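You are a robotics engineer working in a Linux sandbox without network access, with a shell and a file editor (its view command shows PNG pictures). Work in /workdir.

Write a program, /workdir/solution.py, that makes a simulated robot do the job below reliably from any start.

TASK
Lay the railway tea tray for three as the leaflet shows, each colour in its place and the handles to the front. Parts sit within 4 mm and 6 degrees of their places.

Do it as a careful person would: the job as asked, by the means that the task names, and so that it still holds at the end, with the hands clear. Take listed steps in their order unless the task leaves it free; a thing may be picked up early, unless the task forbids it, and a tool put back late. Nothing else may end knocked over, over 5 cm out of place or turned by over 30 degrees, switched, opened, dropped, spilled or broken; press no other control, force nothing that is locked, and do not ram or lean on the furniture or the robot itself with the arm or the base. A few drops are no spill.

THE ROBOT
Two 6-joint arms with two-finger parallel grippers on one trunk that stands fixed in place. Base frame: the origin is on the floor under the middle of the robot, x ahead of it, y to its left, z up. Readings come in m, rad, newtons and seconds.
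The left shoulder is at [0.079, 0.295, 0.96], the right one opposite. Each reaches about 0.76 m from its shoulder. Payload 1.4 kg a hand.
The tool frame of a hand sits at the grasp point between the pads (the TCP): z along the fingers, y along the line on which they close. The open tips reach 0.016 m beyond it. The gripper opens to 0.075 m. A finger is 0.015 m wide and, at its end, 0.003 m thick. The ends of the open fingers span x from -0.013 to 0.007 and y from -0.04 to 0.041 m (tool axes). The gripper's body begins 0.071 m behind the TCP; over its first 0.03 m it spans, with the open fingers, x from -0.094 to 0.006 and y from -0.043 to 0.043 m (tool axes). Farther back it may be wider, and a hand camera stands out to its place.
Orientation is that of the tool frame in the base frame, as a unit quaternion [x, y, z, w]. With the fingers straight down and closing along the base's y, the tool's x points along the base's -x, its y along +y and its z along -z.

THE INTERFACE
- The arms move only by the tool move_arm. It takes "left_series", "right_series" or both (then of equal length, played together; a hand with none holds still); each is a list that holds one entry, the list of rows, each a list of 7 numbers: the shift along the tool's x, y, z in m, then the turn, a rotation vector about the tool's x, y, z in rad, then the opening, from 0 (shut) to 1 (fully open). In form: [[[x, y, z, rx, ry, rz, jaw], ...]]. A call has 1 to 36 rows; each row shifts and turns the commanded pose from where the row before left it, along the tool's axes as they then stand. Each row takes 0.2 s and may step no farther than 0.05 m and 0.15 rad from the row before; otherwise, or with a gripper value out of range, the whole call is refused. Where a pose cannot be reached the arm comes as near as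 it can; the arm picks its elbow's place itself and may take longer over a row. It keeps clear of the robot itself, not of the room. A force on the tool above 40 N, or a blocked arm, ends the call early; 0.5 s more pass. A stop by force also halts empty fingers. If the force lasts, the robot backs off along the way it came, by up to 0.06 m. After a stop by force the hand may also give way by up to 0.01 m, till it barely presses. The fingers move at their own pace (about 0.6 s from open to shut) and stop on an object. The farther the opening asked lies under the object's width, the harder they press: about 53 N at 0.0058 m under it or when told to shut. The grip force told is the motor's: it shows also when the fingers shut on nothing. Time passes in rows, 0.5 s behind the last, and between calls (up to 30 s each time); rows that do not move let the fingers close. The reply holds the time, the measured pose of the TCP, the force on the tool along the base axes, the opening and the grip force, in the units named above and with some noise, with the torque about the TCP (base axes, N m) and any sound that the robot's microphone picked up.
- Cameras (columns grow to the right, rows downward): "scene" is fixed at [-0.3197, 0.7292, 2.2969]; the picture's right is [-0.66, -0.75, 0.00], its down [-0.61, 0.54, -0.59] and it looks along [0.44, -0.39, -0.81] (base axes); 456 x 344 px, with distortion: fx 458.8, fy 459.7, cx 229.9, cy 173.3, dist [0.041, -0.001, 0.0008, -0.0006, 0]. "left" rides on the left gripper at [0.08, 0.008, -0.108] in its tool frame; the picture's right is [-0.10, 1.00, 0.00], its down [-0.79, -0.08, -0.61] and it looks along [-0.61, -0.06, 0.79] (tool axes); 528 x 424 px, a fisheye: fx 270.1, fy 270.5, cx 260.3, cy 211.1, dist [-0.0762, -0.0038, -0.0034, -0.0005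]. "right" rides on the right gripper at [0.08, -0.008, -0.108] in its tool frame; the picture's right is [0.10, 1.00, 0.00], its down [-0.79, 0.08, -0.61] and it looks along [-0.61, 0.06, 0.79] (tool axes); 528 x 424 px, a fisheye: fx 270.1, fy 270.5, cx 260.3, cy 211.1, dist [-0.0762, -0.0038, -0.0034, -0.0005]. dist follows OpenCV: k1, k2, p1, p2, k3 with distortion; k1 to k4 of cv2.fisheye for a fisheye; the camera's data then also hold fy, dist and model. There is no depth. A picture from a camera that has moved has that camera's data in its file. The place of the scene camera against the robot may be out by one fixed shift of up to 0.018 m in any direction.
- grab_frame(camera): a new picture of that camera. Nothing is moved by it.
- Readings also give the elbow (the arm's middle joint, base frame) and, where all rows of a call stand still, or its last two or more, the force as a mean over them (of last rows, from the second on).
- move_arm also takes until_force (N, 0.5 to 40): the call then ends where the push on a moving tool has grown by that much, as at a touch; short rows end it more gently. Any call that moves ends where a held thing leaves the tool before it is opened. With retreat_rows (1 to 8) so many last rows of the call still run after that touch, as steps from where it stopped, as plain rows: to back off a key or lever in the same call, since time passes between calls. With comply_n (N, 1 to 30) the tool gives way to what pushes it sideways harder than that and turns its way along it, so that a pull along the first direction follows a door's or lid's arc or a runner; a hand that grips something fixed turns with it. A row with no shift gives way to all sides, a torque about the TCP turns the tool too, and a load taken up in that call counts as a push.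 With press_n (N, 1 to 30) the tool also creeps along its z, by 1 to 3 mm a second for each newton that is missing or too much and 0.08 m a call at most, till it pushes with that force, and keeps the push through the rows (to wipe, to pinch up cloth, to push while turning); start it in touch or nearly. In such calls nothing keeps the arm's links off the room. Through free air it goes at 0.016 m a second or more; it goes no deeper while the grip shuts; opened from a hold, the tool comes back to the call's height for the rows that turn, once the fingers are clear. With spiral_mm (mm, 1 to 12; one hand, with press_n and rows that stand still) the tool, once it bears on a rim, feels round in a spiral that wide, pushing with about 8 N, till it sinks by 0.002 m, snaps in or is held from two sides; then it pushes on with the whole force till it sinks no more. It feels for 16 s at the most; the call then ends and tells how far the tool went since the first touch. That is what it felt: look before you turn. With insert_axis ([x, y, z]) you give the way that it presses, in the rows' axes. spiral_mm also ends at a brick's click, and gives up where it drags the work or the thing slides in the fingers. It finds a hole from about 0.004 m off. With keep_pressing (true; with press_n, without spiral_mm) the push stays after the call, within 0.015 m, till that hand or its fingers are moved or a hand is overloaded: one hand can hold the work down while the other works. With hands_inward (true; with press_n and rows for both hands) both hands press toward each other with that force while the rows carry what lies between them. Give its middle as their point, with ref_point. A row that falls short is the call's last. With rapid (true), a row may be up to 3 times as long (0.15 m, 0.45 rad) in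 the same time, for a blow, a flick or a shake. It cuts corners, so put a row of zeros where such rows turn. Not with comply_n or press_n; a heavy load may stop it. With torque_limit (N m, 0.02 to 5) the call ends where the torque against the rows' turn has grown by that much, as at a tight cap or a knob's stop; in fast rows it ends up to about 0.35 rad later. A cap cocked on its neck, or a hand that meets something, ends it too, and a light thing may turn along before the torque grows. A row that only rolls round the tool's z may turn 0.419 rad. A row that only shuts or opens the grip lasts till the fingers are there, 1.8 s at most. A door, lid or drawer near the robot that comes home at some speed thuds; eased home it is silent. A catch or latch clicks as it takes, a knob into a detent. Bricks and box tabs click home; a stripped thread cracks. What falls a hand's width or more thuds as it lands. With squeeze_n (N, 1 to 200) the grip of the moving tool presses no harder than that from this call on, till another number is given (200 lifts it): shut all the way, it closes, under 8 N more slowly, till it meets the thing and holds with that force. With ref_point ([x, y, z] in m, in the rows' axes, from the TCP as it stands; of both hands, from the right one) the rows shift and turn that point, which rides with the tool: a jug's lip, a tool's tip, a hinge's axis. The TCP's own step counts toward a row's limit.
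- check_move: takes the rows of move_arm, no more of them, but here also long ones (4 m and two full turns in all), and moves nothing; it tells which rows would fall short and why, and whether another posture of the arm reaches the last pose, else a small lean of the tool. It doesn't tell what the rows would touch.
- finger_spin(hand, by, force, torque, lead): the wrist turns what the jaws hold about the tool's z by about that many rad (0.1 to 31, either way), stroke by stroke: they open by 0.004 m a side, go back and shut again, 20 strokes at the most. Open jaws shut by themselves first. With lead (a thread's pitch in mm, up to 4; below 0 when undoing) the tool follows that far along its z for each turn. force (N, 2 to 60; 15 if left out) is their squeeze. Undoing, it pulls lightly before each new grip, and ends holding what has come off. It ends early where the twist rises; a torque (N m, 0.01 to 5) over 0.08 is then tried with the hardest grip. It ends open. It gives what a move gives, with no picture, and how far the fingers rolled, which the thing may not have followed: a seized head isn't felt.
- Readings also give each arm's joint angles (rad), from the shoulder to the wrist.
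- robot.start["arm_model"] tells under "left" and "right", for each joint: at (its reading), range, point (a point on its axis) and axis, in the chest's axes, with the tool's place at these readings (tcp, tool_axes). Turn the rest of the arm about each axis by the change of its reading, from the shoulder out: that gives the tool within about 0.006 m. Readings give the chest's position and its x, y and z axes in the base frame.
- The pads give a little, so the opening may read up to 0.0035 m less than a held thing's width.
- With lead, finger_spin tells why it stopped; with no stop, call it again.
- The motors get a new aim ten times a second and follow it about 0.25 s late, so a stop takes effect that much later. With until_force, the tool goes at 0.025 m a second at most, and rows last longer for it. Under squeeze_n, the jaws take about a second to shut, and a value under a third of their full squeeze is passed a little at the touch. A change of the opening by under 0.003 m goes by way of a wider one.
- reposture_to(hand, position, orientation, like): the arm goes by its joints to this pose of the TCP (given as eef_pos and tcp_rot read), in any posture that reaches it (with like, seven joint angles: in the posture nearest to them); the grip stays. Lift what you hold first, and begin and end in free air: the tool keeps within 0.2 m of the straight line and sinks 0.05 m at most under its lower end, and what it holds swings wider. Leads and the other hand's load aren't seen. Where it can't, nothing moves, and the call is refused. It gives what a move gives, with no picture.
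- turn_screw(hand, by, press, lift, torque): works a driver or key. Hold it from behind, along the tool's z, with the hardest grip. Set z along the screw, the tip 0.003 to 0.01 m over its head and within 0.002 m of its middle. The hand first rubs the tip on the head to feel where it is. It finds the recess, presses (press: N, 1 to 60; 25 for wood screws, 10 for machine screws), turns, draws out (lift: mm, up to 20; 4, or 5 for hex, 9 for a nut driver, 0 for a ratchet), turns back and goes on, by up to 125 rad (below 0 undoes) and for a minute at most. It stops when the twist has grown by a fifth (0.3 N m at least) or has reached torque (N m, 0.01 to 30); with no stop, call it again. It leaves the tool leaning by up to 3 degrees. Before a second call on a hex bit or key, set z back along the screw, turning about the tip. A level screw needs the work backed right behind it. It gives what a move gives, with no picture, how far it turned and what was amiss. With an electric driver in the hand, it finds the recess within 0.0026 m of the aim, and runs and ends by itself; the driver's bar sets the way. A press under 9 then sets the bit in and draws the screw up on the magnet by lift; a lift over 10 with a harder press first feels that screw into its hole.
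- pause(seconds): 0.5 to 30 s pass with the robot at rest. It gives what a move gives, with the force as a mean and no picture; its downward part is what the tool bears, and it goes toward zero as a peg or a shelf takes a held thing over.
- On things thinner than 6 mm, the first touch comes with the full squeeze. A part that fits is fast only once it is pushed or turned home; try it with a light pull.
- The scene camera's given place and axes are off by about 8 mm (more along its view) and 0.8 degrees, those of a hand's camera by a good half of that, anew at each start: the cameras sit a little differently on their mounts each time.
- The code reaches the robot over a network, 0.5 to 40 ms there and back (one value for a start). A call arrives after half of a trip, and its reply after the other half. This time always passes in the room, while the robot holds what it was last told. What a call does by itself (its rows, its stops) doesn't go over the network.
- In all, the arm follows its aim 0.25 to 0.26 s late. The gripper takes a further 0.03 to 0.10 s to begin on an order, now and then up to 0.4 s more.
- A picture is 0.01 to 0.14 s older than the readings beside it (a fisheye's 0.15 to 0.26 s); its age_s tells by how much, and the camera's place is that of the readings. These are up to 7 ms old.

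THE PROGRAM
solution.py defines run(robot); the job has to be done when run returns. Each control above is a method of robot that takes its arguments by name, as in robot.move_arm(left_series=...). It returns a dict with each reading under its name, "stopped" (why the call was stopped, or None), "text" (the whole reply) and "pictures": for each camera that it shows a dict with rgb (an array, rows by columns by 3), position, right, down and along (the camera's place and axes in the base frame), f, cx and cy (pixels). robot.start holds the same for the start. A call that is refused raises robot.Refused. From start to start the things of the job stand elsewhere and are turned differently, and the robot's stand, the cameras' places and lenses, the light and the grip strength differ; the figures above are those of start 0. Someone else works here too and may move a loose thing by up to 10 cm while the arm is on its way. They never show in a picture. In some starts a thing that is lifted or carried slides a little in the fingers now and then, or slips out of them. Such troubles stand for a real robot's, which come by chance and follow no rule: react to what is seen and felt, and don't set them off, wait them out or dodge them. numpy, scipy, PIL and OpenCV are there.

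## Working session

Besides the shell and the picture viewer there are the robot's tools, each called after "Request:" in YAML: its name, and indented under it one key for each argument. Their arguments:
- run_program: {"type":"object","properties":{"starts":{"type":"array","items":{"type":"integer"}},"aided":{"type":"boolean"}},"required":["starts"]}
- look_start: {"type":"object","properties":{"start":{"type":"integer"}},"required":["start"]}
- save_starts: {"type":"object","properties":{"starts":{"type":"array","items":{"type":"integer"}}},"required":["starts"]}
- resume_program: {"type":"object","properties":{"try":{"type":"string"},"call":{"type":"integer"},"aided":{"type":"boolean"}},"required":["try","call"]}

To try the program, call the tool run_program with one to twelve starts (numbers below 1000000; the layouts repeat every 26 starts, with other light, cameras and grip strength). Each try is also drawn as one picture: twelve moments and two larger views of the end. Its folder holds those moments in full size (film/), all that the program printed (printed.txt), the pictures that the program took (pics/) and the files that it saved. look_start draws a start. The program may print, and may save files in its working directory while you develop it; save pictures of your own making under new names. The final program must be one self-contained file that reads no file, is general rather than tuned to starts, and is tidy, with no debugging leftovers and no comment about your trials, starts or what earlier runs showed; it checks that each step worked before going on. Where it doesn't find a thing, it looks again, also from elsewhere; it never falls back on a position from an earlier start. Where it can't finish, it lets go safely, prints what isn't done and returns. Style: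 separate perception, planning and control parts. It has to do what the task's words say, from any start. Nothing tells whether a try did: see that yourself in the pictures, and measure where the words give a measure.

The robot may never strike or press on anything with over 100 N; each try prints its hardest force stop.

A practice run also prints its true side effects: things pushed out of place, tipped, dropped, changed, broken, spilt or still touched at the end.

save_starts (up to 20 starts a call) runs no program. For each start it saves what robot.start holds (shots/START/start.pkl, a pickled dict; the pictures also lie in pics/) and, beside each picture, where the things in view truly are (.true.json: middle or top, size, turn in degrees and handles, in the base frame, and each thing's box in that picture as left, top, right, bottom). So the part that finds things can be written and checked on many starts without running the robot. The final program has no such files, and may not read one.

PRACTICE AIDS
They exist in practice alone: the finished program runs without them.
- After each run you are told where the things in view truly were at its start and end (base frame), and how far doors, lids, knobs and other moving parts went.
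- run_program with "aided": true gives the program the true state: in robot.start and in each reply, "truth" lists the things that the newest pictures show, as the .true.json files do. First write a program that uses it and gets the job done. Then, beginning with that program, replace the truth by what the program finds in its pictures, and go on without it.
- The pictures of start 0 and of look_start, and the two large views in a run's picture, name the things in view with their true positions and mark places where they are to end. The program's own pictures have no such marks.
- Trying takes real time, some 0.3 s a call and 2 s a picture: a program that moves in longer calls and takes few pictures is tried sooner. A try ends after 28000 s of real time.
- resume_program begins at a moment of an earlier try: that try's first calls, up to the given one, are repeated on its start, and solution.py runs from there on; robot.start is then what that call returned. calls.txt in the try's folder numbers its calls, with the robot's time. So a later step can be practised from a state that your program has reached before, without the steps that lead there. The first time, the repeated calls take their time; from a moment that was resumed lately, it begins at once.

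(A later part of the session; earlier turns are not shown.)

```bash
cd /workdir && wc -l src/*.py && cat src/a_geometry.py src/b_things.py
```

```text
  105 src/a_geometry.py
  208 src/b_things.py
   97 src/c_arm.py
  206 src/d_views.py
  125 src/e_calib.py
  152 src/f_parts.py
  205 src/g_scene.py
  179 src/k_plan.py
  192 src/l_moves.py
  171 src/m_control.py
  124 src/n_scout.py
  156 src/o_worker.py
   94 src/p_job.py
 2014 total
"""Lays the railway tea tray as its leaflet shows.

The hand cameras are first calibrated on the tray and on their own fingers.
Each part is then found, gripped, measured in the hand and lowered into its
seat, and the result is checked in a picture before the next part is fetched.

Parts of the file: geometry, the things of the job, the arm, perception,
planning, control and the job itself. Lengths are in m and angles in rad.
"""
import itertools
from contextlib import suppress
from dataclasses import dataclass, field
from functools import partial

import cv2
import numpy as np
from scipy.spatial.transform import Rotation

# ---------------------------------------------------------------------------
# Geometry: poses are 4 x 4 matrices
# ---------------------------------------------------------------------------

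X, Y, Z = np.eye(3)
DEG = np.pi / 180


def pose(position=(0, 0, 0), turn=(0, 0, 0)):
    """The pose with this position and this rotation vector."""
    result = np.eye(4)
    result[:3, :3] = cv2.Rodrigues(np.array(turn, float))[0]
    result[:3, 3] = position
    return result


def turned(axis, angles):
    """The turn about an axis by one angle, or by each of many."""
    x, y, z = axis
    cross = np.array([[0, -z, y, 0], [z, 0, -x, 0], [-y, x, 0, 0], [0, 0, 0, 0]])
    angles = np.asarray(angles)[..., None, None]
    return np.eye(4) + np.sin(angles) * cross + (1 - np.cos(angles)) * (cross @ cross)


def inverse(frame):
    result = np.eye(4)
    result[:3, :3] = frame[:3, :3].T
    result[:3, 3] = -frame[:3, 3] @ frame[:3, :3]
    return result


def carry(frame, points):
    """Points given in a frame, expressed in that frame's parent."""
    return np.asarray(points) @ frame[:3, :3].T + frame[:3, 3]


def turn_of(frame):
    return Rotation.from_matrix(frame[:3, :3]).as_rotvec()


def yaw_of(frame):
    return np.arctan2(frame[1, 0] - frame[0, 1], frame[0, 0] + frame[1, 1])


def tilt_of(frames):
    return np.arccos(np.clip(frames[..., 2, 2], -1, 1))


def upright(frame):
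    return pose(frame[:3, 3], Z * yaw_of(frame))


def shifted(frames, shift):
    result = frames.copy()
    result[..., :3, 3] += shift
    return result


def lifted(frames, height):
    return shifted(frames, Z * height)


def length(vectors):
    return np.linalg.norm(vectors, axis=-1)


def unit(vectors):
    return vectors / (length(vectors)[..., None] + 1e-12)


def wrapped(angle):
    return (angle + np.pi) % (2 * np.pi) - np.pi


def between(start, end, share):
    """The pose that lies this share of the straight way from start to end."""
    result = start @ pose(turn=share * turn_of(inverse(start) @ end))
    result[:3, 3] += share * (end - start)[:3, 3]
    return result


def spokes(count):
    """Level unit vectors, evenly spread over a full turn."""
    angles = np.linspace(0, 2 * np.pi, count, endpoint=False)
    return np.stack([np.cos(angles), np.sin(angles), 0 * angles], axis=1)


# ---------------------------------------------------------------------------
# The things of the job. A thing's frame lies in the middle of its foot, z up.
# ---------------------------------------------------------------------------

TABLE_Z = 0.74
TABLE_BOUNDS = np.array([[-0.22, -0.66], [0.51, 0.66]])  # about the tray

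TRAY_HALF = np.array([0.098, 0.1453])
TRAY_TOP, TRAY_BOTTOM, DECK, WELL_FLOOR = 0.0243, 0.0025, 0.017, 0.01
LABEL = np.array([[0.042, 0.0197, 0.018], [0.068, 0.11, 0.018]])
WELL_RADIUS = 0.029
WELLS = {"left": (-0.026, 0.092), "middle": (-0.026, 0.0), "right": (-0.026, -0.092), "back": (0.052, -0.046)}

LEAFLET_HALF = 0.21
LEAFLET_RISE = np.array([0.149, 0, 0.265])  # from the middle of its lower edge to that of the upper
LEAFLET_DEPTH = 0.2


@dataclass(frozen=True)
class Paint:
    """A range of colours, measured against the table's colour; the hue is in degrees."""
    hue: float
    hue_width: float
    strength: tuple
    light: tuple = (0.08, 2.0)

    def covers(self, colour):
        red, green, blue = np.moveaxis(np.log(colour + 0.02), -1, 0)
        hue, strength = np.arctan2(blue - green, red - green), np.hypot(blue - green, red - green)
        light = colour.mean(axis=-1)
        return ((np.abs(wrapped(hue - self.hue * DEG)) <= self.hue_width * DEG)
                & (self.strength[0] <= strength) & (strength < self.strength[1])
                & (self.light[0] < light) & (light < self.light[1]))


RED, GREEN, BLACK = Paint(-2, 18, (0.4, 3)), Paint(-142, 25, (0.25, 3)), Paint(0, 180, (0, 0.25), (0.05, 0.45))
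BRASS, COPPER = Paint(-78, 14, (0.4, 4)), Paint(-45, 15, (0.5, 3))
SILVER = Paint(112, 35, (0.045, 0.25), (0.3, 1.25))
PURPLE, SUGAR, TINT = Paint(50, 30, (0.1, 1.5)), Paint(-57, 14, (0.25, 0.9), (0.2, 1.2)), Paint(-170, 35, (0.04, 0.25))
WHITE, GREY = Paint(0, 180, (0, 0.15), (0.7, 3)), Paint(0, 180, (0, 0.2), (0.25, 0.85))
TEA, TABLE = Paint(0, 180, (0, 1), (0.05, 0.7)), Paint(0, 180, (0, 0.05), (0.65, 1.5))

# Mixes of red, green and blue in which an edge may show.
ANY, BRIGHTER, REDDER = np.zeros(3), np.array([0.3, 0.5, 0.2]), np.array([1.0, 0, -1.0])
# Ways across a circular edge, as (outward, upward).
OUT, UP, DOWN = (1, 0), (0, 1), (0, -1)
# Arcs of a circle, by how squarely they face the eye.
NEAR, FAR, WHOLE = (0.1, 1), (-1, 0.1), (-1, 1)


def mm(*values):
    return np.array(values, float) / 1000


@dataclass(frozen=True, eq=False)
class Shape:
    """A turned part. Its profile, circles and handle are given as (radius, height)."""
    profile: np.ndarray
    circles: list  # each with its arc, the way across it and the mix of colours that rises that way
    grip: float  # the height at which it is held
    width: float  # between the fingers
    rest: float  # its height over the foot of what it is seated in
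    sink: float  # how deep it goes into its seat
    play: float  # the gap all round its foot as it enters the seat
    proof: float  # a share of its outline that the empty seat never shows
    pinch: float = 0.0  # how far beyond the TCP it is held, to keep the fingertips off what is below
    handle: np.ndarray = field(default_factory=mm)  # stands out along x
    pattern: list = field(default_factory=list)  # the corners of dark patches on its wall
    opaque: bool = True

    @property
    def height(self):
        return self.profile[-1, 1]

    @property
    def is_close_fit(self):
        return self.play < 0.002

    @property
    def lying(self):
        """Its pose on its side, with its top toward x and its middle over the origin."""
        flare = np.arctan2(*(self.profile[1:] - self.profile[0]).T).max()
        return pose(np.cos(flare) * np.array([-self.height / 2, 0, self.profile[0, 0]]), Y * (np.pi / 2 - flare))


def all_round(corners, count):
    return [carry(turned(Z, (index + 0.5) * 2 * np.pi / count), corners) for index in range(count)]


PART_RADIUS, WIRE_RADIUS = 0.0295, 0.0028
POT = Shape(mm((27.8, 0), (27.8, 50.3)),
            [(mm(27.6, 0), NEAR, OUT, ANY), (mm(27.7, 50.3), FAR, OUT, ANY), (mm(24.5, 50.3), WHOLE, OUT, BRIGHTER),
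             (mm(27.8, 42.2), NEAR, UP, BRIGHTER), (mm(27.8, 34.5), NEAR, DOWN, BRIGHTER)],
            grip=0.038, width=0.0555, rest=0, sink=DECK - WELL_FLOOR, play=0.001, proof=0.3)
LID = Shape(mm((23, 0), (23, 8), (29.4, 9.8), (8, 15), (8.9, 29), (7.5, 30.9)),
            [(mm(29.5, 9.8), WHOLE, OUT, ANY), (mm(8, 15), NEAR, OUT, BRIGHTER), (mm(7.5, 30.9), FAR, OUT, BRIGHTER)],
            grip=0.024, width=0.017, rest=0.044, sink=0.008, play=0.0013, proof=0.55, pinch=0.008)
HOLDER = Shape(mm((27.7, 0), (27.7, 8), (26.2, 14), (27.3, 17), (29.2, 54)),
               [(mm(27.7, 0.5), NEAR, OUT, ANY), (mm(29.2, 54), FAR, OUT, ANY), (mm(27.1, 54), NEAR, OUT, BRIGHTER),
                (mm(28.8, 45.9), NEAR, UP, BRIGHTER), (mm(28.8, 43.9), NEAR, DOWN, BRIGHTER),
                (mm(27.5, 20.4), NEAR, UP, BRIGHTER), (mm(27.5, 18.5), NEAR, DOWN, BRIGHTER)],
               grip=0.043, width=0.057, rest=0, sink=DECK - WELL_FLOOR, play=0.001, proof=0.3,
               handle=mm((32, 49.3), (48.7, 51.7), (54.7, 46.1), (52.1, 28.1), (47.6, 24.4), (31, 21.5)),
               pattern=all_round(mm((28.8, 0, 41.2), (27.8, 4.7, 32.1), (27.6, 0, 23), (27.8, -4.7, 32.1)), 12))
GLASS = Shape(mm((22.4, 0), (27.9, 91.3)),
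              [(mm(22.3, 0), NEAR, OUT, ANY), (mm(27.1, 91.3), WHOLE, OUT, ANY)],
              grip=0.081, width=0.055, rest=0.009, sink=0.047, play=0.004, proof=0.5, opaque=False)
INFUSER = Shape(mm((17.4, 0), (20.7, 40.3), (23.5, 55.1), (28.7, 55.1), (28.7, 66.4)),
                [(mm(17.5, 0), NEAR, OUT, ANY), (mm(28.7, 55.1), NEAR, OUT, ANY), (mm(28.7, 66.4), FAR, OUT, ANY),
                 (mm(21.8, 66.4), WHOLE, OUT, BRIGHTER), (mm(20.7, 40.3), NEAR, DOWN, BRIGHTER)],
                grip=0.062, width=0.0575, rest=0.0362, sink=0.056, play=0.006, proof=0.5, pinch=0.008)


@dataclass(frozen=True, eq=False)
class Kind:
    name: str
    shape: Shape
    marks: list  # circles along which a paint shows
    wall: Paint = None  # what shows when it lies on its side


def holder(name, inside, outside):
    return Kind(f"{name} holder", HOLDER, [(mm(10, 56), inside), (mm(21, 56), inside), (mm(18, 15), outside)],
                inside)


def infuser(name, paint):
    return Kind(f"{name} infuser", INFUSER, [(mm(25, 67), paint), (mm(10, 67), TEA)], paint)


SUGAR_POT = Kind("sugar pot", POT, [(mm(7, 46), SUGAR), (mm(26, 52), WHITE), (mm(28, 22), WHITE)], PURPLE)
POT_LID = Kind("lid", LID, [(mm(4, 24), PURPLE), (mm(21, 12), WHITE)])
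TEA_GLASS = Kind("glass", GLASS, [(mm(20, 92), TINT), (mm(17, 40), TINT), (mm(15, 4), TINT)], TINT)
HOLDERS = {"left": holder("silver", SILVER, GREY), "middle": holder("brass", BRASS, BRASS),
           "right": holder("copper", COPPER, COPPER)}
INFUSERS = {"left": infuser("green", GREEN), "middle": infuser("black", BLACK), "right": infuser("red", RED)}


@dataclass(frozen=True, eq=False)
class Seat:
    """The place of a part: in a well of the tray, or in the part of another seat."""
    kind: Kind
    well: str
    below: "Seat" = None

    @property
    def name(self):
        return f"{self.kind.name} ({self.well} well)"

    @property
    def frame(self):
        """Its pose on the tray, turned so that a handle points to the front."""
        if self.below:
            return self.below.frame @ pose(Z * self.kind.shape.rest)
        return pose((*WELLS[self.well], WELL_FLOOR), Z * np.pi)


def leaflet_steps():
    pot = Seat(SUGAR_POT, "back")
    holders = [Seat(kind, well) for well, kind in HOLDERS.items()]
    glasses = [Seat(TEA_GLASS, seat.well, seat) for seat in holders]
    infusers = [Seat(INFUSERS[seat.well], seat.well, seat) for seat in glasses]
    return [pot, Seat(POT_LID, "back", pot), *holders, *glasses, *infusers]


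SEATS = leaflet_steps()


@dataclass(eq=False)
class Part:
    kind: Kind
    frame: np.ndarray = None  # where it was last seen
    missing: bool = True
    lost: bool = True  # it is nowhere near that place
    seat: Seat = None  # set once it has been seen to sit there
    failures: list = field(default_factory=list)  # hands and tool poses with which moving it went wrong

    def seen_at(self, frame):
        self.frame, self.missing, self.lost = frame, False, False

    @property
    def shape(self):
        return self.kind.shape

    @property
    def middle(self):
        return carry(self.frame, Z * self.shape.height / 2)

    @property
    def is_lying(self):
        return tilt_of(self.frame) > 45 * DEG

    @property
    def stance(self):
        """The pose for which it is gripped: a slight tilt is left to the closing fingers."""
        hold = pose(Z * self.shape.grip)
        return self.frame if self.is_lying else upright(self.frame @ hold) @ inverse(hold)

    @property
    def posts(self):
        """Upright cylinders (x, y, top, radius) that cover it."""
        if self.is_lying:
            axis = carry(self.frame, np.linspace(Z * 0.018, Z * (self.shape.height - 0.018), 3))
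            return [[*point + Z * PART_RADIUS, 0.034] for point in axis]
        handle = [[*carry(self.frame, mm(48, 0, 52)), 0.01]] if self.shape is HOLDER else []
        return [[*carry(self.frame, Z * self.shape.height), PART_RADIUS], *handle]
```

```bash
cd /workdir && cat src/g_scene.py src/p_job.py
```

```text
# ---------------------------------------------------------------------------
# Perception: what stands where
# ---------------------------------------------------------------------------

SEEN = 0.35  # the least share of its outline that a thing shows where it is


class Scene:
    """Keeps track of the parts from picture to picture."""
    CELL = 0.004

    def __init__(self, calibration):
        self.calibration = calibration
        self.parts = [Part(seat.kind) for seat in SEATS]
        self.survey = []
        self.table = self.leaflet = None
        self.tray_missing = False

    @property
    def tray(self):
        return self.calibration.tray

    def known(self, but=None):
        return [part for part in self.parts if not part.missing and part is not but]

    def seated(self, seat):
        return next((part for part in self.parts if part.seat is seat), None)

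    def is_open(self, seat):
        return not self.seated(seat) and (seat.below is None or self.seated(seat.below) is not None)

    def goal_for(self, seat):
        """The pose at which a part is put into a seat; a close fit goes by the part below."""
        goal = self.tray @ seat.frame
        if seat.below and seat.kind.shape.is_close_fit:
            goal[:2, 3] = self.seated(seat.below).middle[:2]
        return goal

    def candidates(self, seat):
        """The loose parts that a seat can take; one that is already in its way goes first."""
        parts = [part for part in self.known() if part.kind is seat.kind and part.seat is None]
        return [part for part in parts if length((part.frame - self.tray @ seat.frame)[:2, 3]) < 0.06] or parts

    def stack_at(self, frame):
        return [part for part in self.parts if part.seat and length((part.frame - frame)[:2, 3]) < 0.02]

    def ground_height(self, points):
        on_tray = (np.abs(carry(inverse(self.tray), points)[..., :2]) < TRAY_HALF).all(axis=-1)
        return TABLE_Z + DECK * on_tray

    def ground(self, cell, margin=0.0):
        """A grid of points on the table and the tray."""
        x, y = np.meshgrid(*(np.arange(low + margin, high - margin, cell) for low, high in TABLE_BOUNDS.T))
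        points = carry(self.table, np.dstack([x, y, 0 * x]))
        points[..., 2] = self.ground_height(points)
        return points

    def is_table(self, points):
        """Whether the survey showed the table's own colour all round these places."""
        around = points[:, None] + spokes(8) * 0.04
        return (sum(clear & TABLE.covers(colours) for colours, clear in
                    (view.colours_at(around) for view in self.survey)) >= 2).all(axis=1)

    def begin(self):
        """Finds the leaflet and the parts in the pictures of the survey."""
        for view in self.survey:
            view.place(self.calibration.errors[view.side])
        self.table = self.tray
        behind = carry(self.tray, [0.23, 0, 0.13]) + spokes(12)[:, ::-1] * [0, 0.2, 0.12]
        views = sorted(self.survey, key=lambda view: -view.colours_at(behind)[1].sum())
        self.leaflet = search_leaflet(views[:5], self.tray)
        self.search(self.survey)

    def fit_part(self, views, part, frame, freedom, yaw):
        """Fits what the tray and other parts leave in view of a part; its handle is sought within this yaw."""
        others = [other for other in self.known(but=part) if other.shape.opaque]

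        def outline_from(view, trial, sources=ROUND_EDGES):
            outline = part_outline(part.shape, view, trial, sources)
            points = carry(trial, outline.points)
            ground = self.ground_height(points)
            return outline.without(hidden_among(others, view.eye, points) | (points[:, 2] < ground) & (ground > TABLE_Z))

        guess = scan_outline(views[0], outline_from(views[0], frame), frame, freedom)
        fit = fit_outline(views, outline_from, frame, freedom, (3, 3, 2, 2), guess)
        if part.shape is HOLDER and yaw:
            turn = turn_to_handle(views, partial(outline_from, sources=TURNING_EDGES), fit.frame, yaw)
            freedom = np.column_stack([np.kron(np.eye(2), turn[:3, :3].T) @ freedom / 2, np.r_[0 * Z, 0.1 * Z]])
            fit = fit_outline(views, partial(outline_from, sources=ROUND_EDGES + TURNING_EDGES),
                              fit.frame @ turn, freedom, (4, 3, 2, 2))
        return fit

    def fit_resting(self, views, part, frame, shift=0.004, height=0.0005, tilt=0.0, yaw=0.0):
        """Fits a part that stands or lies within about this shift, height, tilt and yaw of a pose."""
        lying = tilt_of(frame) > 45 * DEG
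        freedom = freedom_about(frame[:3, :3], Z * part.shape.height / 2 * lying,
                                (shift, shift, height), (tilt, tilt, shift / 0.04 * lying))
        return self.fit_part(views, part, frame, freedom, 0 if lying else yaw)

    def fit_held(self, view, part, in_hand):
        """Fits a part that may have slid or swung between the fingers; a greater move needs a better match."""
        freedom = freedom_about(in_hand[:3, :3], Z * part.shape.grip, mm(3, 0.6, 3), (0.02, 0.1, 0.02))
        best = self.fit_part([view], part, view.tool @ in_hand, freedom / 4, 15 * DEG)
        for scale in (1, 3):
            if best.share < 0.7:
                fit = self.fit_part([view], part, view.tool @ in_hand, freedom * scale, 15 * DEG)
                best = fit if fit.share > best.share + 0.05 * (1 + scale) else best
        return best

    def tray_outline(self, view, frame):
        parts, outline = [part for part in self.known() if part.shape.opaque], tray_outline(view, frame)
        return outline.without(hidden_among(parts, view.eye, carry(frame, outline.points)))

    def tray_in(self, view):
        """The tray's pose as this picture alone shows it, or None if it is not where it was."""
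        fit = fit_outline([view], self.tray_outline, self.tray, np.diag([0.0015] * 3 + [0.004] * 3), (6, 4, 2, 2))
        self.tray_missing = fit.share < SEEN and fit.shown >= 30
        return None if self.tray_missing else fit.frame

    def follow_tray(self, views):
        """Finds the tray anew in these pictures and tells whether it did; seated parts go along with it."""
        rough = search_tray(views)
        freedom = np.diag([0.02, 0.02, 0, 0, 0, 0.06])
        fits = [fit_outline(views, self.tray_outline, frame, freedom, (20, 12, 6, 3, 2, 2))
                for frame in (self.tray, rough) if frame is not None and views]
        best = max(fits, key=lambda fit: fit.share, default=None)
        self.tray_missing = best is None or best.share < 0.35
        if not self.tray_missing:
            for part in filter(lambda part: part.seat, self.parts):
                part.frame = best.frame @ inverse(self.tray) @ part.frame
            self.calibration.tray = best.frame
        return not self.tray_missing

    def review(self, view, seat, part):
        """Notes whether a picture shows this part in this seat, and whether it sits right."""
        tray = self.tray_in(view)
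        goal = (self.tray if tray is None else tray) @ seat.frame
        fit = self.fit_resting([view], part, goal, 0.0015, 0.0015, 0.02, np.pi)
        off, eye = inverse(goal) @ fit.frame, carry(inverse(goal), view.eye)
        shift = carry(off, Z * part.shape.height / 2) - Z * part.shape.height / 2
        aside = (shift - eye * shift[2] / eye[2])[:2]  # with the error in depth taken out
        log('review', seat.name, -aside * 1e3, 'z %.1f' % (shift[2] * 1e3), turn_of(off) / DEG, 'share %.2f/%d' % (fit.share, fit.shown), tray is not None)
        colours, _ = likeness([view], part.kind, fit.frame, self.known(but=part))
        part.missing, part.seat = fit.share + (colours - 0.5) / 5 < part.shape.proof, None
        if not part.missing:
            part.seen_at(self.tray @ seat.frame @ off)
            if length(aside) < 0.0038 and abs(shift[2]) < 0.004 and length(turn_of(off)) < 4.5 * DEG:
                part.frame, part.seat = self.tray @ seat.frame @ pose((*aside, 0), Z * yaw_of(off)), seat

    def check(self, view, held=None):
        """Marks as missing the loose parts that this picture ought to show but does not."""
        for part in self.known(but=held):
            if part.seat is None:
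                score, seen = likeness([view], part.kind, part.frame, self.known(but=part))
                if seen > 0.4 and score < 0.35:
                    part.missing = self.fit_resting([view], part, part.frame, 0.002, 0.002).share < SEEN

    def search(self, views):
        """Looks for the missing parts in these pictures, standing or else on their sides."""
        wanted = {part.kind: part for part in self.parts if part.missing}
        found = list(self.standing_in(views, wanted))
        for kind, part in wanted.items():
            sure = sum(other is kind and fit.share > 0.7 for _, other, fit, _ in found)
            if kind.wall and part.frame is not None and not sure:
                found += self.lying_in(views, part)
        for _, kind, fit, best in sorted(found, key=lambda entry: -entry[0]):
            part = next((part for part in self.parts if part.missing and part.kind is kind), None)
            if part and self.is_vacant(carry(fit.frame, Z * kind.shape.height / 2)):
                part.seen_at(self.fit_resting(best, part, fit.frame, 0.001, yaw=np.pi).frame)
                log('found', kind.name, part.middle * 1e3, 'tilt %.0f share %.2f' % (tilt_of(part.frame) / DEG, fit.share))

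    def standing_in(self, views, wanted):
        """Sightings of standing parts of these kinds, each with its worth, kind, fit and best pictures."""
        for kind, places in likely_places(views, wanted, self.ground(self.CELL), self.CELL).items():
            for place in [place for place in places if self.is_vacant(place)][:6]:
                best = self.best_views(views, place + Z * kind.shape.height / 2)
                if best:
                    fit = self.fit_resting(best, wanted[kind], pose(place))
                    score, seen = likeness(views, kind, fit.frame, self.known())
                    if score > 0.5 and seen > 0.4 and fit.share > SEEN:
                        yield score + fit.share, kind, fit, best

    def lying_in(self, views, part):
        """Sightings of this part on its side, at the patches of its paint that are nearest to where it was."""
        patch = Kind("patch", part.shape, [(mm(3, 30), part.kind.wall), (mm(11, 30), part.kind.wall)])
        places = filter(self.is_vacant, likely_places(views, [patch], self.ground(self.CELL), self.CELL)[patch])
        for place in sorted(places, key=lambda place: length(place - part.middle))[:3]:
            best = self.best_views(views, place + Z * PART_RADIUS, 3)
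            if best:
                fits = [self.fit_resting(best, part, pose(place, Z * yaw) @ part.shape.lying, 0.01)
                        for yaw in np.arange(0, 360, 30) * DEG]
                fit = self.fit_resting(best, part, max(fits, key=lambda fit: fit.matched).frame, 0.002, 0.002, 0.03)
                if fit.share > SEEN + 0.08:
                    yield 2 * fit.share, part.kind, fit, best

    def is_vacant(self, place):
        return all(length((part.middle - place)[:2]) > 0.045 for part in self.known())

    @staticmethod
    def best_views(views, place, count=4):
        around = place + spokes(8) * 0.04
        worth = [view.colours_at(around)[1].mean() ** 2 * nearness(view, place) for view in views]
        return [views[index] for index in np.argsort(worth)[::-1][:count] if worth[index] > 0.1]


# ---------------------------------------------------------------------------
# The job
# ---------------------------------------------------------------------------

MOVES_PER_SEAT = 12


def attempt(worker, step, *arguments):
    """Runs a step and tells whether it went well; after a setback the hand is got free again."""
    try:
        step(*arguments)
        return True
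    except Setback as setback:
        print(f"Setback: {setback}.")
        with suppress(Setback):
            worker.recover()
        return False


def take_stock(worker, seat):
    """Looks for whatever is not where it was, and all over the table for what this seat needs."""
    scene = worker.scene
    if scene.tray_missing:
        worker.find_tray()
    for part in scene.parts:
        if part.missing and not part.lost:
            log('missing', part.kind.name)
            if part.kind is seat.kind and scene.is_open(seat) and scene.is_near(part, seat):
                worker.inspect(seat, part)
            worker.find_nearby(part)
    for part in scene.parts:
        if part.missing and part.kind is seat.kind and scene.is_open(seat):
            worker.inspect(seat, part)
            worker.find_anywhere(part)


def move_toward(worker, seat):
    """Makes the next move toward getting a part into this seat."""
    scene = worker.scene
    take_stock(worker, seat)
    if not scene.is_open(seat):
        return
    parts = scene.candidates(seat)
    transfer = (cheapest(plan_move(scene, part, seat) for part in parts)
                or cheapest(plan_clearing(scene, part, seat) for part in parts))
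    if transfer is None:
        for part in parts:
            part.missing = True
        raise Setback(f"the {seat.kind.name} {'cannot be reached' if parts else 'is not to be found'}")
    part = transfer.part
    log('=====', seat.name, transfer.side, 'lean %.0f' % (np.arctan2(-transfer.grip[2, 0], -transfer.grip[2, 2]) / DEG), 'cost %.1f' % transfer.cost, transfer.final, part.frame[:2, 3] * 1e3, transfer.goal[:2, 3] * 1e3, part.kind.name * (part.kind is not seat.kind), 'LYING' * int(part.is_lying))
    grip = transfer.side, part.stance @ transfer.grip
    try:
        worker.take(transfer)
        if transfer.final:
            worker.insert(transfer.goal)
            scene.review(worker.hand.look(), seat, part)
        else:
            worker.set_down(transfer.goal)
    except Setback:
        if not part.missing:
            part.failures.append(grip)
        raise
    worker.rise(0)


def check_tray(worker):
    """Looks at each well once more."""
    scene = worker.scene
    for well, place in WELLS.items():
        view = worker.look_at(carry(scene.tray, [*place, 0.06]))
        for seat in SEATS:
            if view and seat.well == well and scene.seated(seat):
                part = scene.seated(seat)
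                keep = part.frame
                scene.review(view, seat, part)
                part.frame, part.seat, part.missing = keep, seat, False


def lay_tray(worker):
    for seat in SEATS:
        for _ in range(MOVES_PER_SEAT):
            if worker.scene.is_open(seat):
                attempt(worker, move_toward, worker, seat)
    attempt(worker, check_tray, worker)


def run(robot):
    worker = Worker(robot)
    if any(attempt(worker, worker.survey) for _ in range(2)):
        lay_tray(worker)
        attempt(worker, worker.park)
    undone = [seat.name for seat in SEATS if not worker.scene.seated(seat)]
    print(f"Not in place: {', '.join(undone)}." if undone else "The tray is laid.")
```

```bash
cd /workdir && cat src/o_worker.py src/n_scout.py
```

```text
# ---------------------------------------------------------------------------
# Control: taking a part and putting it down
# ---------------------------------------------------------------------------

class Worker(Scout):
    SQUEEZE = 25  # N
    TOUCH = 15  # N
    NUDGES = mm((0, 0, 0), (0, 0, 0), (0, 1, 0), (0, -1, 0), (1, 0, 0), (-1, 0, 0))

    def __init__(self, robot):
        super().__init__(robot)
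        self.origin = None  # where the held part stood

    def take(self, transfer):
        self.use(transfer.side)
        hand, part = self.hand, transfer.part
        view = self.look_at(part.middle, transfer.side)
        if view:
            self.locate(view, part, np.pi)
        grip = part.stance @ transfer.grip
        over = max(top for _, _, top, _ in part.posts) + 0.03 - grip[2, 3]
        self.travel(self.above(lifted(grip, over)))
        hand.glide(lifted(grip, over), rest=2)
        grip = self.locate(self.look(), part, 15 * DEG) @ transfer.grip
        hand.glide(lifted(grip, over - 0.005))
        hand.settle(level=0.003, height=0.006, tries=2)
        hand.glide(lifted(grip, 0.004), 0.008, until_force=self.TOUCH + 5)
        hand.glide(self.locate(self.look(), part, 15 * DEG) @ transfer.grip, 0.002)
        hand.settle(level=0.0012, tries=3)
        m = hand.miss
        before = inverse(hand.tool) @ part.frame
        hand.grip(0, squeeze_n=self.SQUEEZE)
        log('opening %.1f' % (hand.opening * 1e3), m * 1e3, hand.miss * 1e3)
        if abs(hand.opening - part.shape.width) > 0.006:
            raise Setback(f"the fingers did not close on the {part.kind.name}")
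        self.held, self.in_hand, self.origin = part, centred(before), part.stance
        self.measure_held()
        self.rise(straight_lift(part.shape, self.origin))
        self.measure_held()

    def locate(self, view, part, yaw):
        """Makes sure that a part and its neighbours still stand as planned for, and gives its pose."""
        fit = self.scene.fit_resting([view], part, part.frame, 0.004, 0.002, 0.01, yaw)
        log('aim', (fit.frame - part.frame)[:3, 3] * 1e3, 'share %.2f' % fit.share, 'turn %.1f' % (yaw_of(inverse(part.frame) @ fit.frame) / DEG))
        part.missing = fit.share < SEEN
        self.expect_no_change(part.frame)
        turn, part.frame = turn_of(inverse(part.frame) @ fit.frame), fit.frame
        if length(turn) > 12 * DEG:
            raise Setback(f"the {part.kind.name} is turned otherwise than expected")
        return part.stance

    def expect_no_change(self, frame):
        for part in self.scene.parts:
            if part.missing and not part.lost and length((part.frame - frame)[:2, 3]) < 0.2:
                raise Setback(f"the {part.kind.name} is no longer where it was")

    def is_gripping(self):
        return self.held is not None and abs(self.hand.opening - self.held.shape.width) < 0.008

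    def measure_held(self):
        """Takes a picture and finds how the held part lies in the fingers."""
        part, view = self.held, self.look()
        if not self.is_gripping():
            raise Setback(f"the {part.kind.name} has slipped out of the fingers")
        fit = self.scene.fit_held(view, part, self.in_hand)
        log('held', (inverse(view.tool) @ fit.frame)[:3, 3] * 1e3, 'change', (fit.frame - part.frame)[:3, 3] * 1e3, 'axis', fit.frame[:2, 2] / DEG, 'share %.2f' % fit.share)
        if fit.share > SEEN:
            part.frame, self.in_hand = fit.frame, inverse(view.tool) @ fit.frame
        self.hand.tip = self.in_hand[:3, 3]
        return view

    def holding_at(self, frame):
        """The tool's pose that gives the held part this pose."""
        return frame @ inverse(self.in_hand)

    def bring(self, goal):
        """Carries the held part to above this pose."""
        self.travel(self.above(self.holding_at(goal)))
        self.measure_held()

    def lower(self, frames, step):
        """Lowers the held part through these poses, or till it is stopped; tells whether it got there."""
        hand = self.hand
        tools = [hand.aim, *map(self.holding_at, frames)]
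        with suppress(Setback):
            hand.follow([tool for ends in itertools.pairwise(tools) for tool in straight_path(*ends, step)],
                        free=False, until_force=self.TOUCH)
            return length(hand.miss) < 0.004
        return False

    def set_down(self, goal):
        self.bring(goal)
        self.expect_no_change(goal)
        self.hand.glide(self.holding_at(lifted(goal, 0.015)), rest=2)
        self.measure_held()
        self.hand.glide(self.holding_at(lifted(goal, 0.007)), 0.004)
        self.lower([lifted(goal, -0.001)], 0.002)
        self.let_go()

    def insert(self, goal):
        """Lowers the held part into its seat, and lets go once a picture shows that it is down."""
        hand, shape, scene = self.hand, self.held.shape, self.scene
        self.bring(goal)
        stages = entry_stages(shape, unit(np.cross(hand.aim[:3, 1], Z)) @ goal[:3, :3])
        for nudge in self.NUDGES:
            hand.glide(self.holding_at(lifted(goal @ stages[0], 0.012)), 0.012, rest=2)
            hand.anchor()
            tray = scene.tray_in(self.measure_held())
            if tray is None:
                raise Setback("the tray is not where it was")
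            target = tray @ inverse(scene.tray) @ goal
            entry, *way = (target @ pose(nudge) @ stage for stage in stages)
            hand.glide(self.holding_at(lifted(entry, 0.005)), 0.003)
            hand.glide(self.holding_at(entry), 0.002)
            m0 = hand.miss
            hand.settle(level=max(0.001, shape.play / 3), height=0.002)
            m = hand.miss
            log('tray', (target - goal)[:3, 3] * 1e3, 'hover', m0 * 1e3, 'settled', m * 1e3)
            if self.lower(way, shape.play * 1.2) and not shape.is_close_fit:
                hand.learn()
            m = hand.miss
            home = lifted(target, release_height(shape, self.in_hand))
            if self.lower([home], 0.0015) and not shape.is_close_fit and length(hand.miss[:2]) > 0.0015:
                hand.learn()
                hand.settle(level=0.0015, height=0.003, tries=2)
            self.measure_held()
            high = (self.held.frame - home)[2, 3] + tilt_of(self.held.frame) * shape.profile[0, 0]
            log('mid', m * 1e3, 'down', hand.miss * 1e3, hand.force, 'seen', (self.held.frame - target)[:3, 3] * 1e3, 'high %.1f' % (high * 1e3))
            if high < 0.0045:
                self.let_go()
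                return
        raise Setback(f"the {self.held.kind.name} does not go in")

    def let_go(self):
        """Opens the fingers and lifts them clear."""
        hand = self.hand
        if self.held:
            self.held.frame, self.held.missing = hand.tool @ self.in_hand, not self.is_gripping()
        self.held, hand.tip = None, np.zeros(3)
        hand.grip(FULL_OPENING)
        hand.glide(lifted(hand.tool, np.clip(CRUISE + 0.06 - hand.tool[2, 3], 0, 0.045)), 0.012, rest=2)

    def recover(self):
        """Gets the hand empty and into free air; a part that it still holds is put back, or else down."""
        if self.is_gripping():
            with suppress(Setback):
                self.rise(self.held.shape.sink + 0.02)
                self.set_down(self.origin)
        if self.is_gripping():
            frame = self.hand.tool @ self.in_hand
            self.lower([lifted(frame, self.scene.ground_height(frame[:3, 3]) - underside(frame))], 0.005)
        if self.hand.jaw < 1:
            self.let_go()
        self.rise(0.045)


# ---------------------------------------------------------------------------
# Control: getting about and looking, with one hand at work and the other parked
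# ---------------------------------------------------------------------------

class Scout:
    # Radius, swing, height, twist and lean of the hand for the first pictures.
    SURVEY = [(0.25, 10, 1.0, 0, 0), (0.27, -25, 1.0, 0, 0), (0.33, -58, 1.02, 25, 8), (0.38, -30, 1.05, 0, 25),
              (0.42, -8, 1.06, 0, 35), (0.45, 6, 1.02, 0, 25), (0.43, 28, 1.02, -10, 22)]

    def __init__(self, robot):
        self.calibration = Calibration()
        self.hands = {side: Hand(robot, side, self.calibration) for side in SIDES}
        self.scene = Scene(self.calibration)
        self.hand = self.hands["left"]
        self.held, self.in_hand = None, None  # a part and its pose in the tool frame

    def use(self, side):
        if side != self.hand.side:
            self.park()
            self.hand = self.hands[side]

    def park(self):
        self.travel(polar_pose(self.hand.side, *PARKED))

    def travel(self, goal):
        load = self.in_hand if self.held else None
        path = route(self.hand.errors, self.hand.aim, goal, Obstacles(self.scene, but=[self.held]), load)
        if path is None:
            raise Setback(f"the {self.hand.side} hand has no clear way")
        self.hand.anchor()
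        self.hand.follow(path, rest=2)

    def above(self, tool):
        """The pose over this one from which it is safe to travel."""
        below = tool[2, 3] - underside(tool @ self.in_hand) if self.held else 0.02
        return perch(self.hand.errors, tool, CRUISE + below)

    def rise(self, straight):
        """Goes straight up by so much at most, and on to the height for travelling."""
        hand = self.hand
        above = self.above(hand.aim)
        clear = lifted(hand.aim, min(straight, (above - hand.aim)[2, 3]))
        hand.follow(straight_path(hand.aim, clear, 0.012) + straight_path(clear, above, 0.025), rest=2)

    def look(self):
        view = self.hand.look()
        if self.held:
            self.held.frame = view.tool @ self.in_hand
        self.scene.check(view, self.held)
        return view

    def look_at(self, place, side=None):
        """Takes a picture of a place from a good viewpoint; None if there is none."""
        obstacles = Obstacles(self.scene)
        options = [(cost + (name != self.hand.side) / 2, name, tool) for name in ([side] if side else SIDES)
                   for cost, tool in viewpoints(self.calibration.errors[name], place, obstacles)]
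        for _, name, tool in sorted(options, key=lambda option: option[0])[:12:4]:
            with suppress(Setback):
                self.use(name)
                self.travel(tool)
                return self.look()
        return None

    def tour(self, hand, stops):
        """Takes a picture from each of these polar poses, which lie well above all things."""
        views = []
        for polar in stops:
            with suppress(Setback):
                hand.anchor()
                hand.follow(swing_path(hand.side, hand.aim, polar_pose(hand.side, *polar)), rest=2)
                views.append(hand.look())
        return views

    def survey(self):
        """Takes pictures of the whole table, calibrates the arms and finds the things."""
        calibration, scene = self.calibration, self.scene
        for hand in self.hands.values():
            hand.follow(swing_path(hand.side, hand.aim, polar_pose(hand.side, *PARKED)))
        for hand in self.hands.values():
            views = self.tour(hand, [*self.SURVEY, PARKED])
            calibration.sight_fingers(views)
            scene.survey += views
        calibration.tray = search_tray(scene.survey)
        if calibration.tray is None or not sum(calibration.sight_tray(view, rough=True) for view in scene.survey):
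            raise Setback("the tray is not to be seen")
        calibration.solve()
        for hand in self.hands.values():
            for view in self.tour(hand, [*round_tray(hand.side, scene.tray), PARKED]):
                scene.survey.append(view)
                calibration.sight_tray(view)
        calibration.solve()
        scene.begin()

    def find_tray(self):
        """Looks for the tray about where it was."""
        places = self.scene.tray[:3, 3] + np.array([0 * Y, 0.1 * Y, -0.1 * Y])
        if not self.scene.follow_tray(list(filter(None, map(self.look_at, places)))):
            raise Setback("the tray is not to be seen")

    def find(self, part, rounds):
        """Looks for a missing part at one round of places after the other."""
        views = []
        for places in rounds:
            if part.missing:
                views += filter(None, map(self.look_at, places))
                self.scene.search(views[-8:])

    def find_nearby(self, part):
        last = np.array([*part.middle[:2], TABLE_Z + 0.03])
        self.find(part, [[last + 0.04 * Y, last - 0.04 * Y], last + spokes(3) * 0.1])
        part.lost = part.missing

    def find_anywhere(self, part):
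        rows = self.scene.ground(0.22, margin=0.1).transpose(1, 0, 2).reshape(-1, 3)
        last = self.scene.tray if part.frame is None else part.frame
        self.find(part, itertools.batched(sorted(rows, key=lambda place: abs(place[1] - last[1, 3]).round(1)), 3))

    def inspect(self, seat, part):
        """Goes to look whether this part sits in this seat."""
        view = self.look_at(carry(self.scene.tray @ seat.frame, Z * part.shape.height / 2))
        if view:
            self.scene.review(view, seat, part)
```

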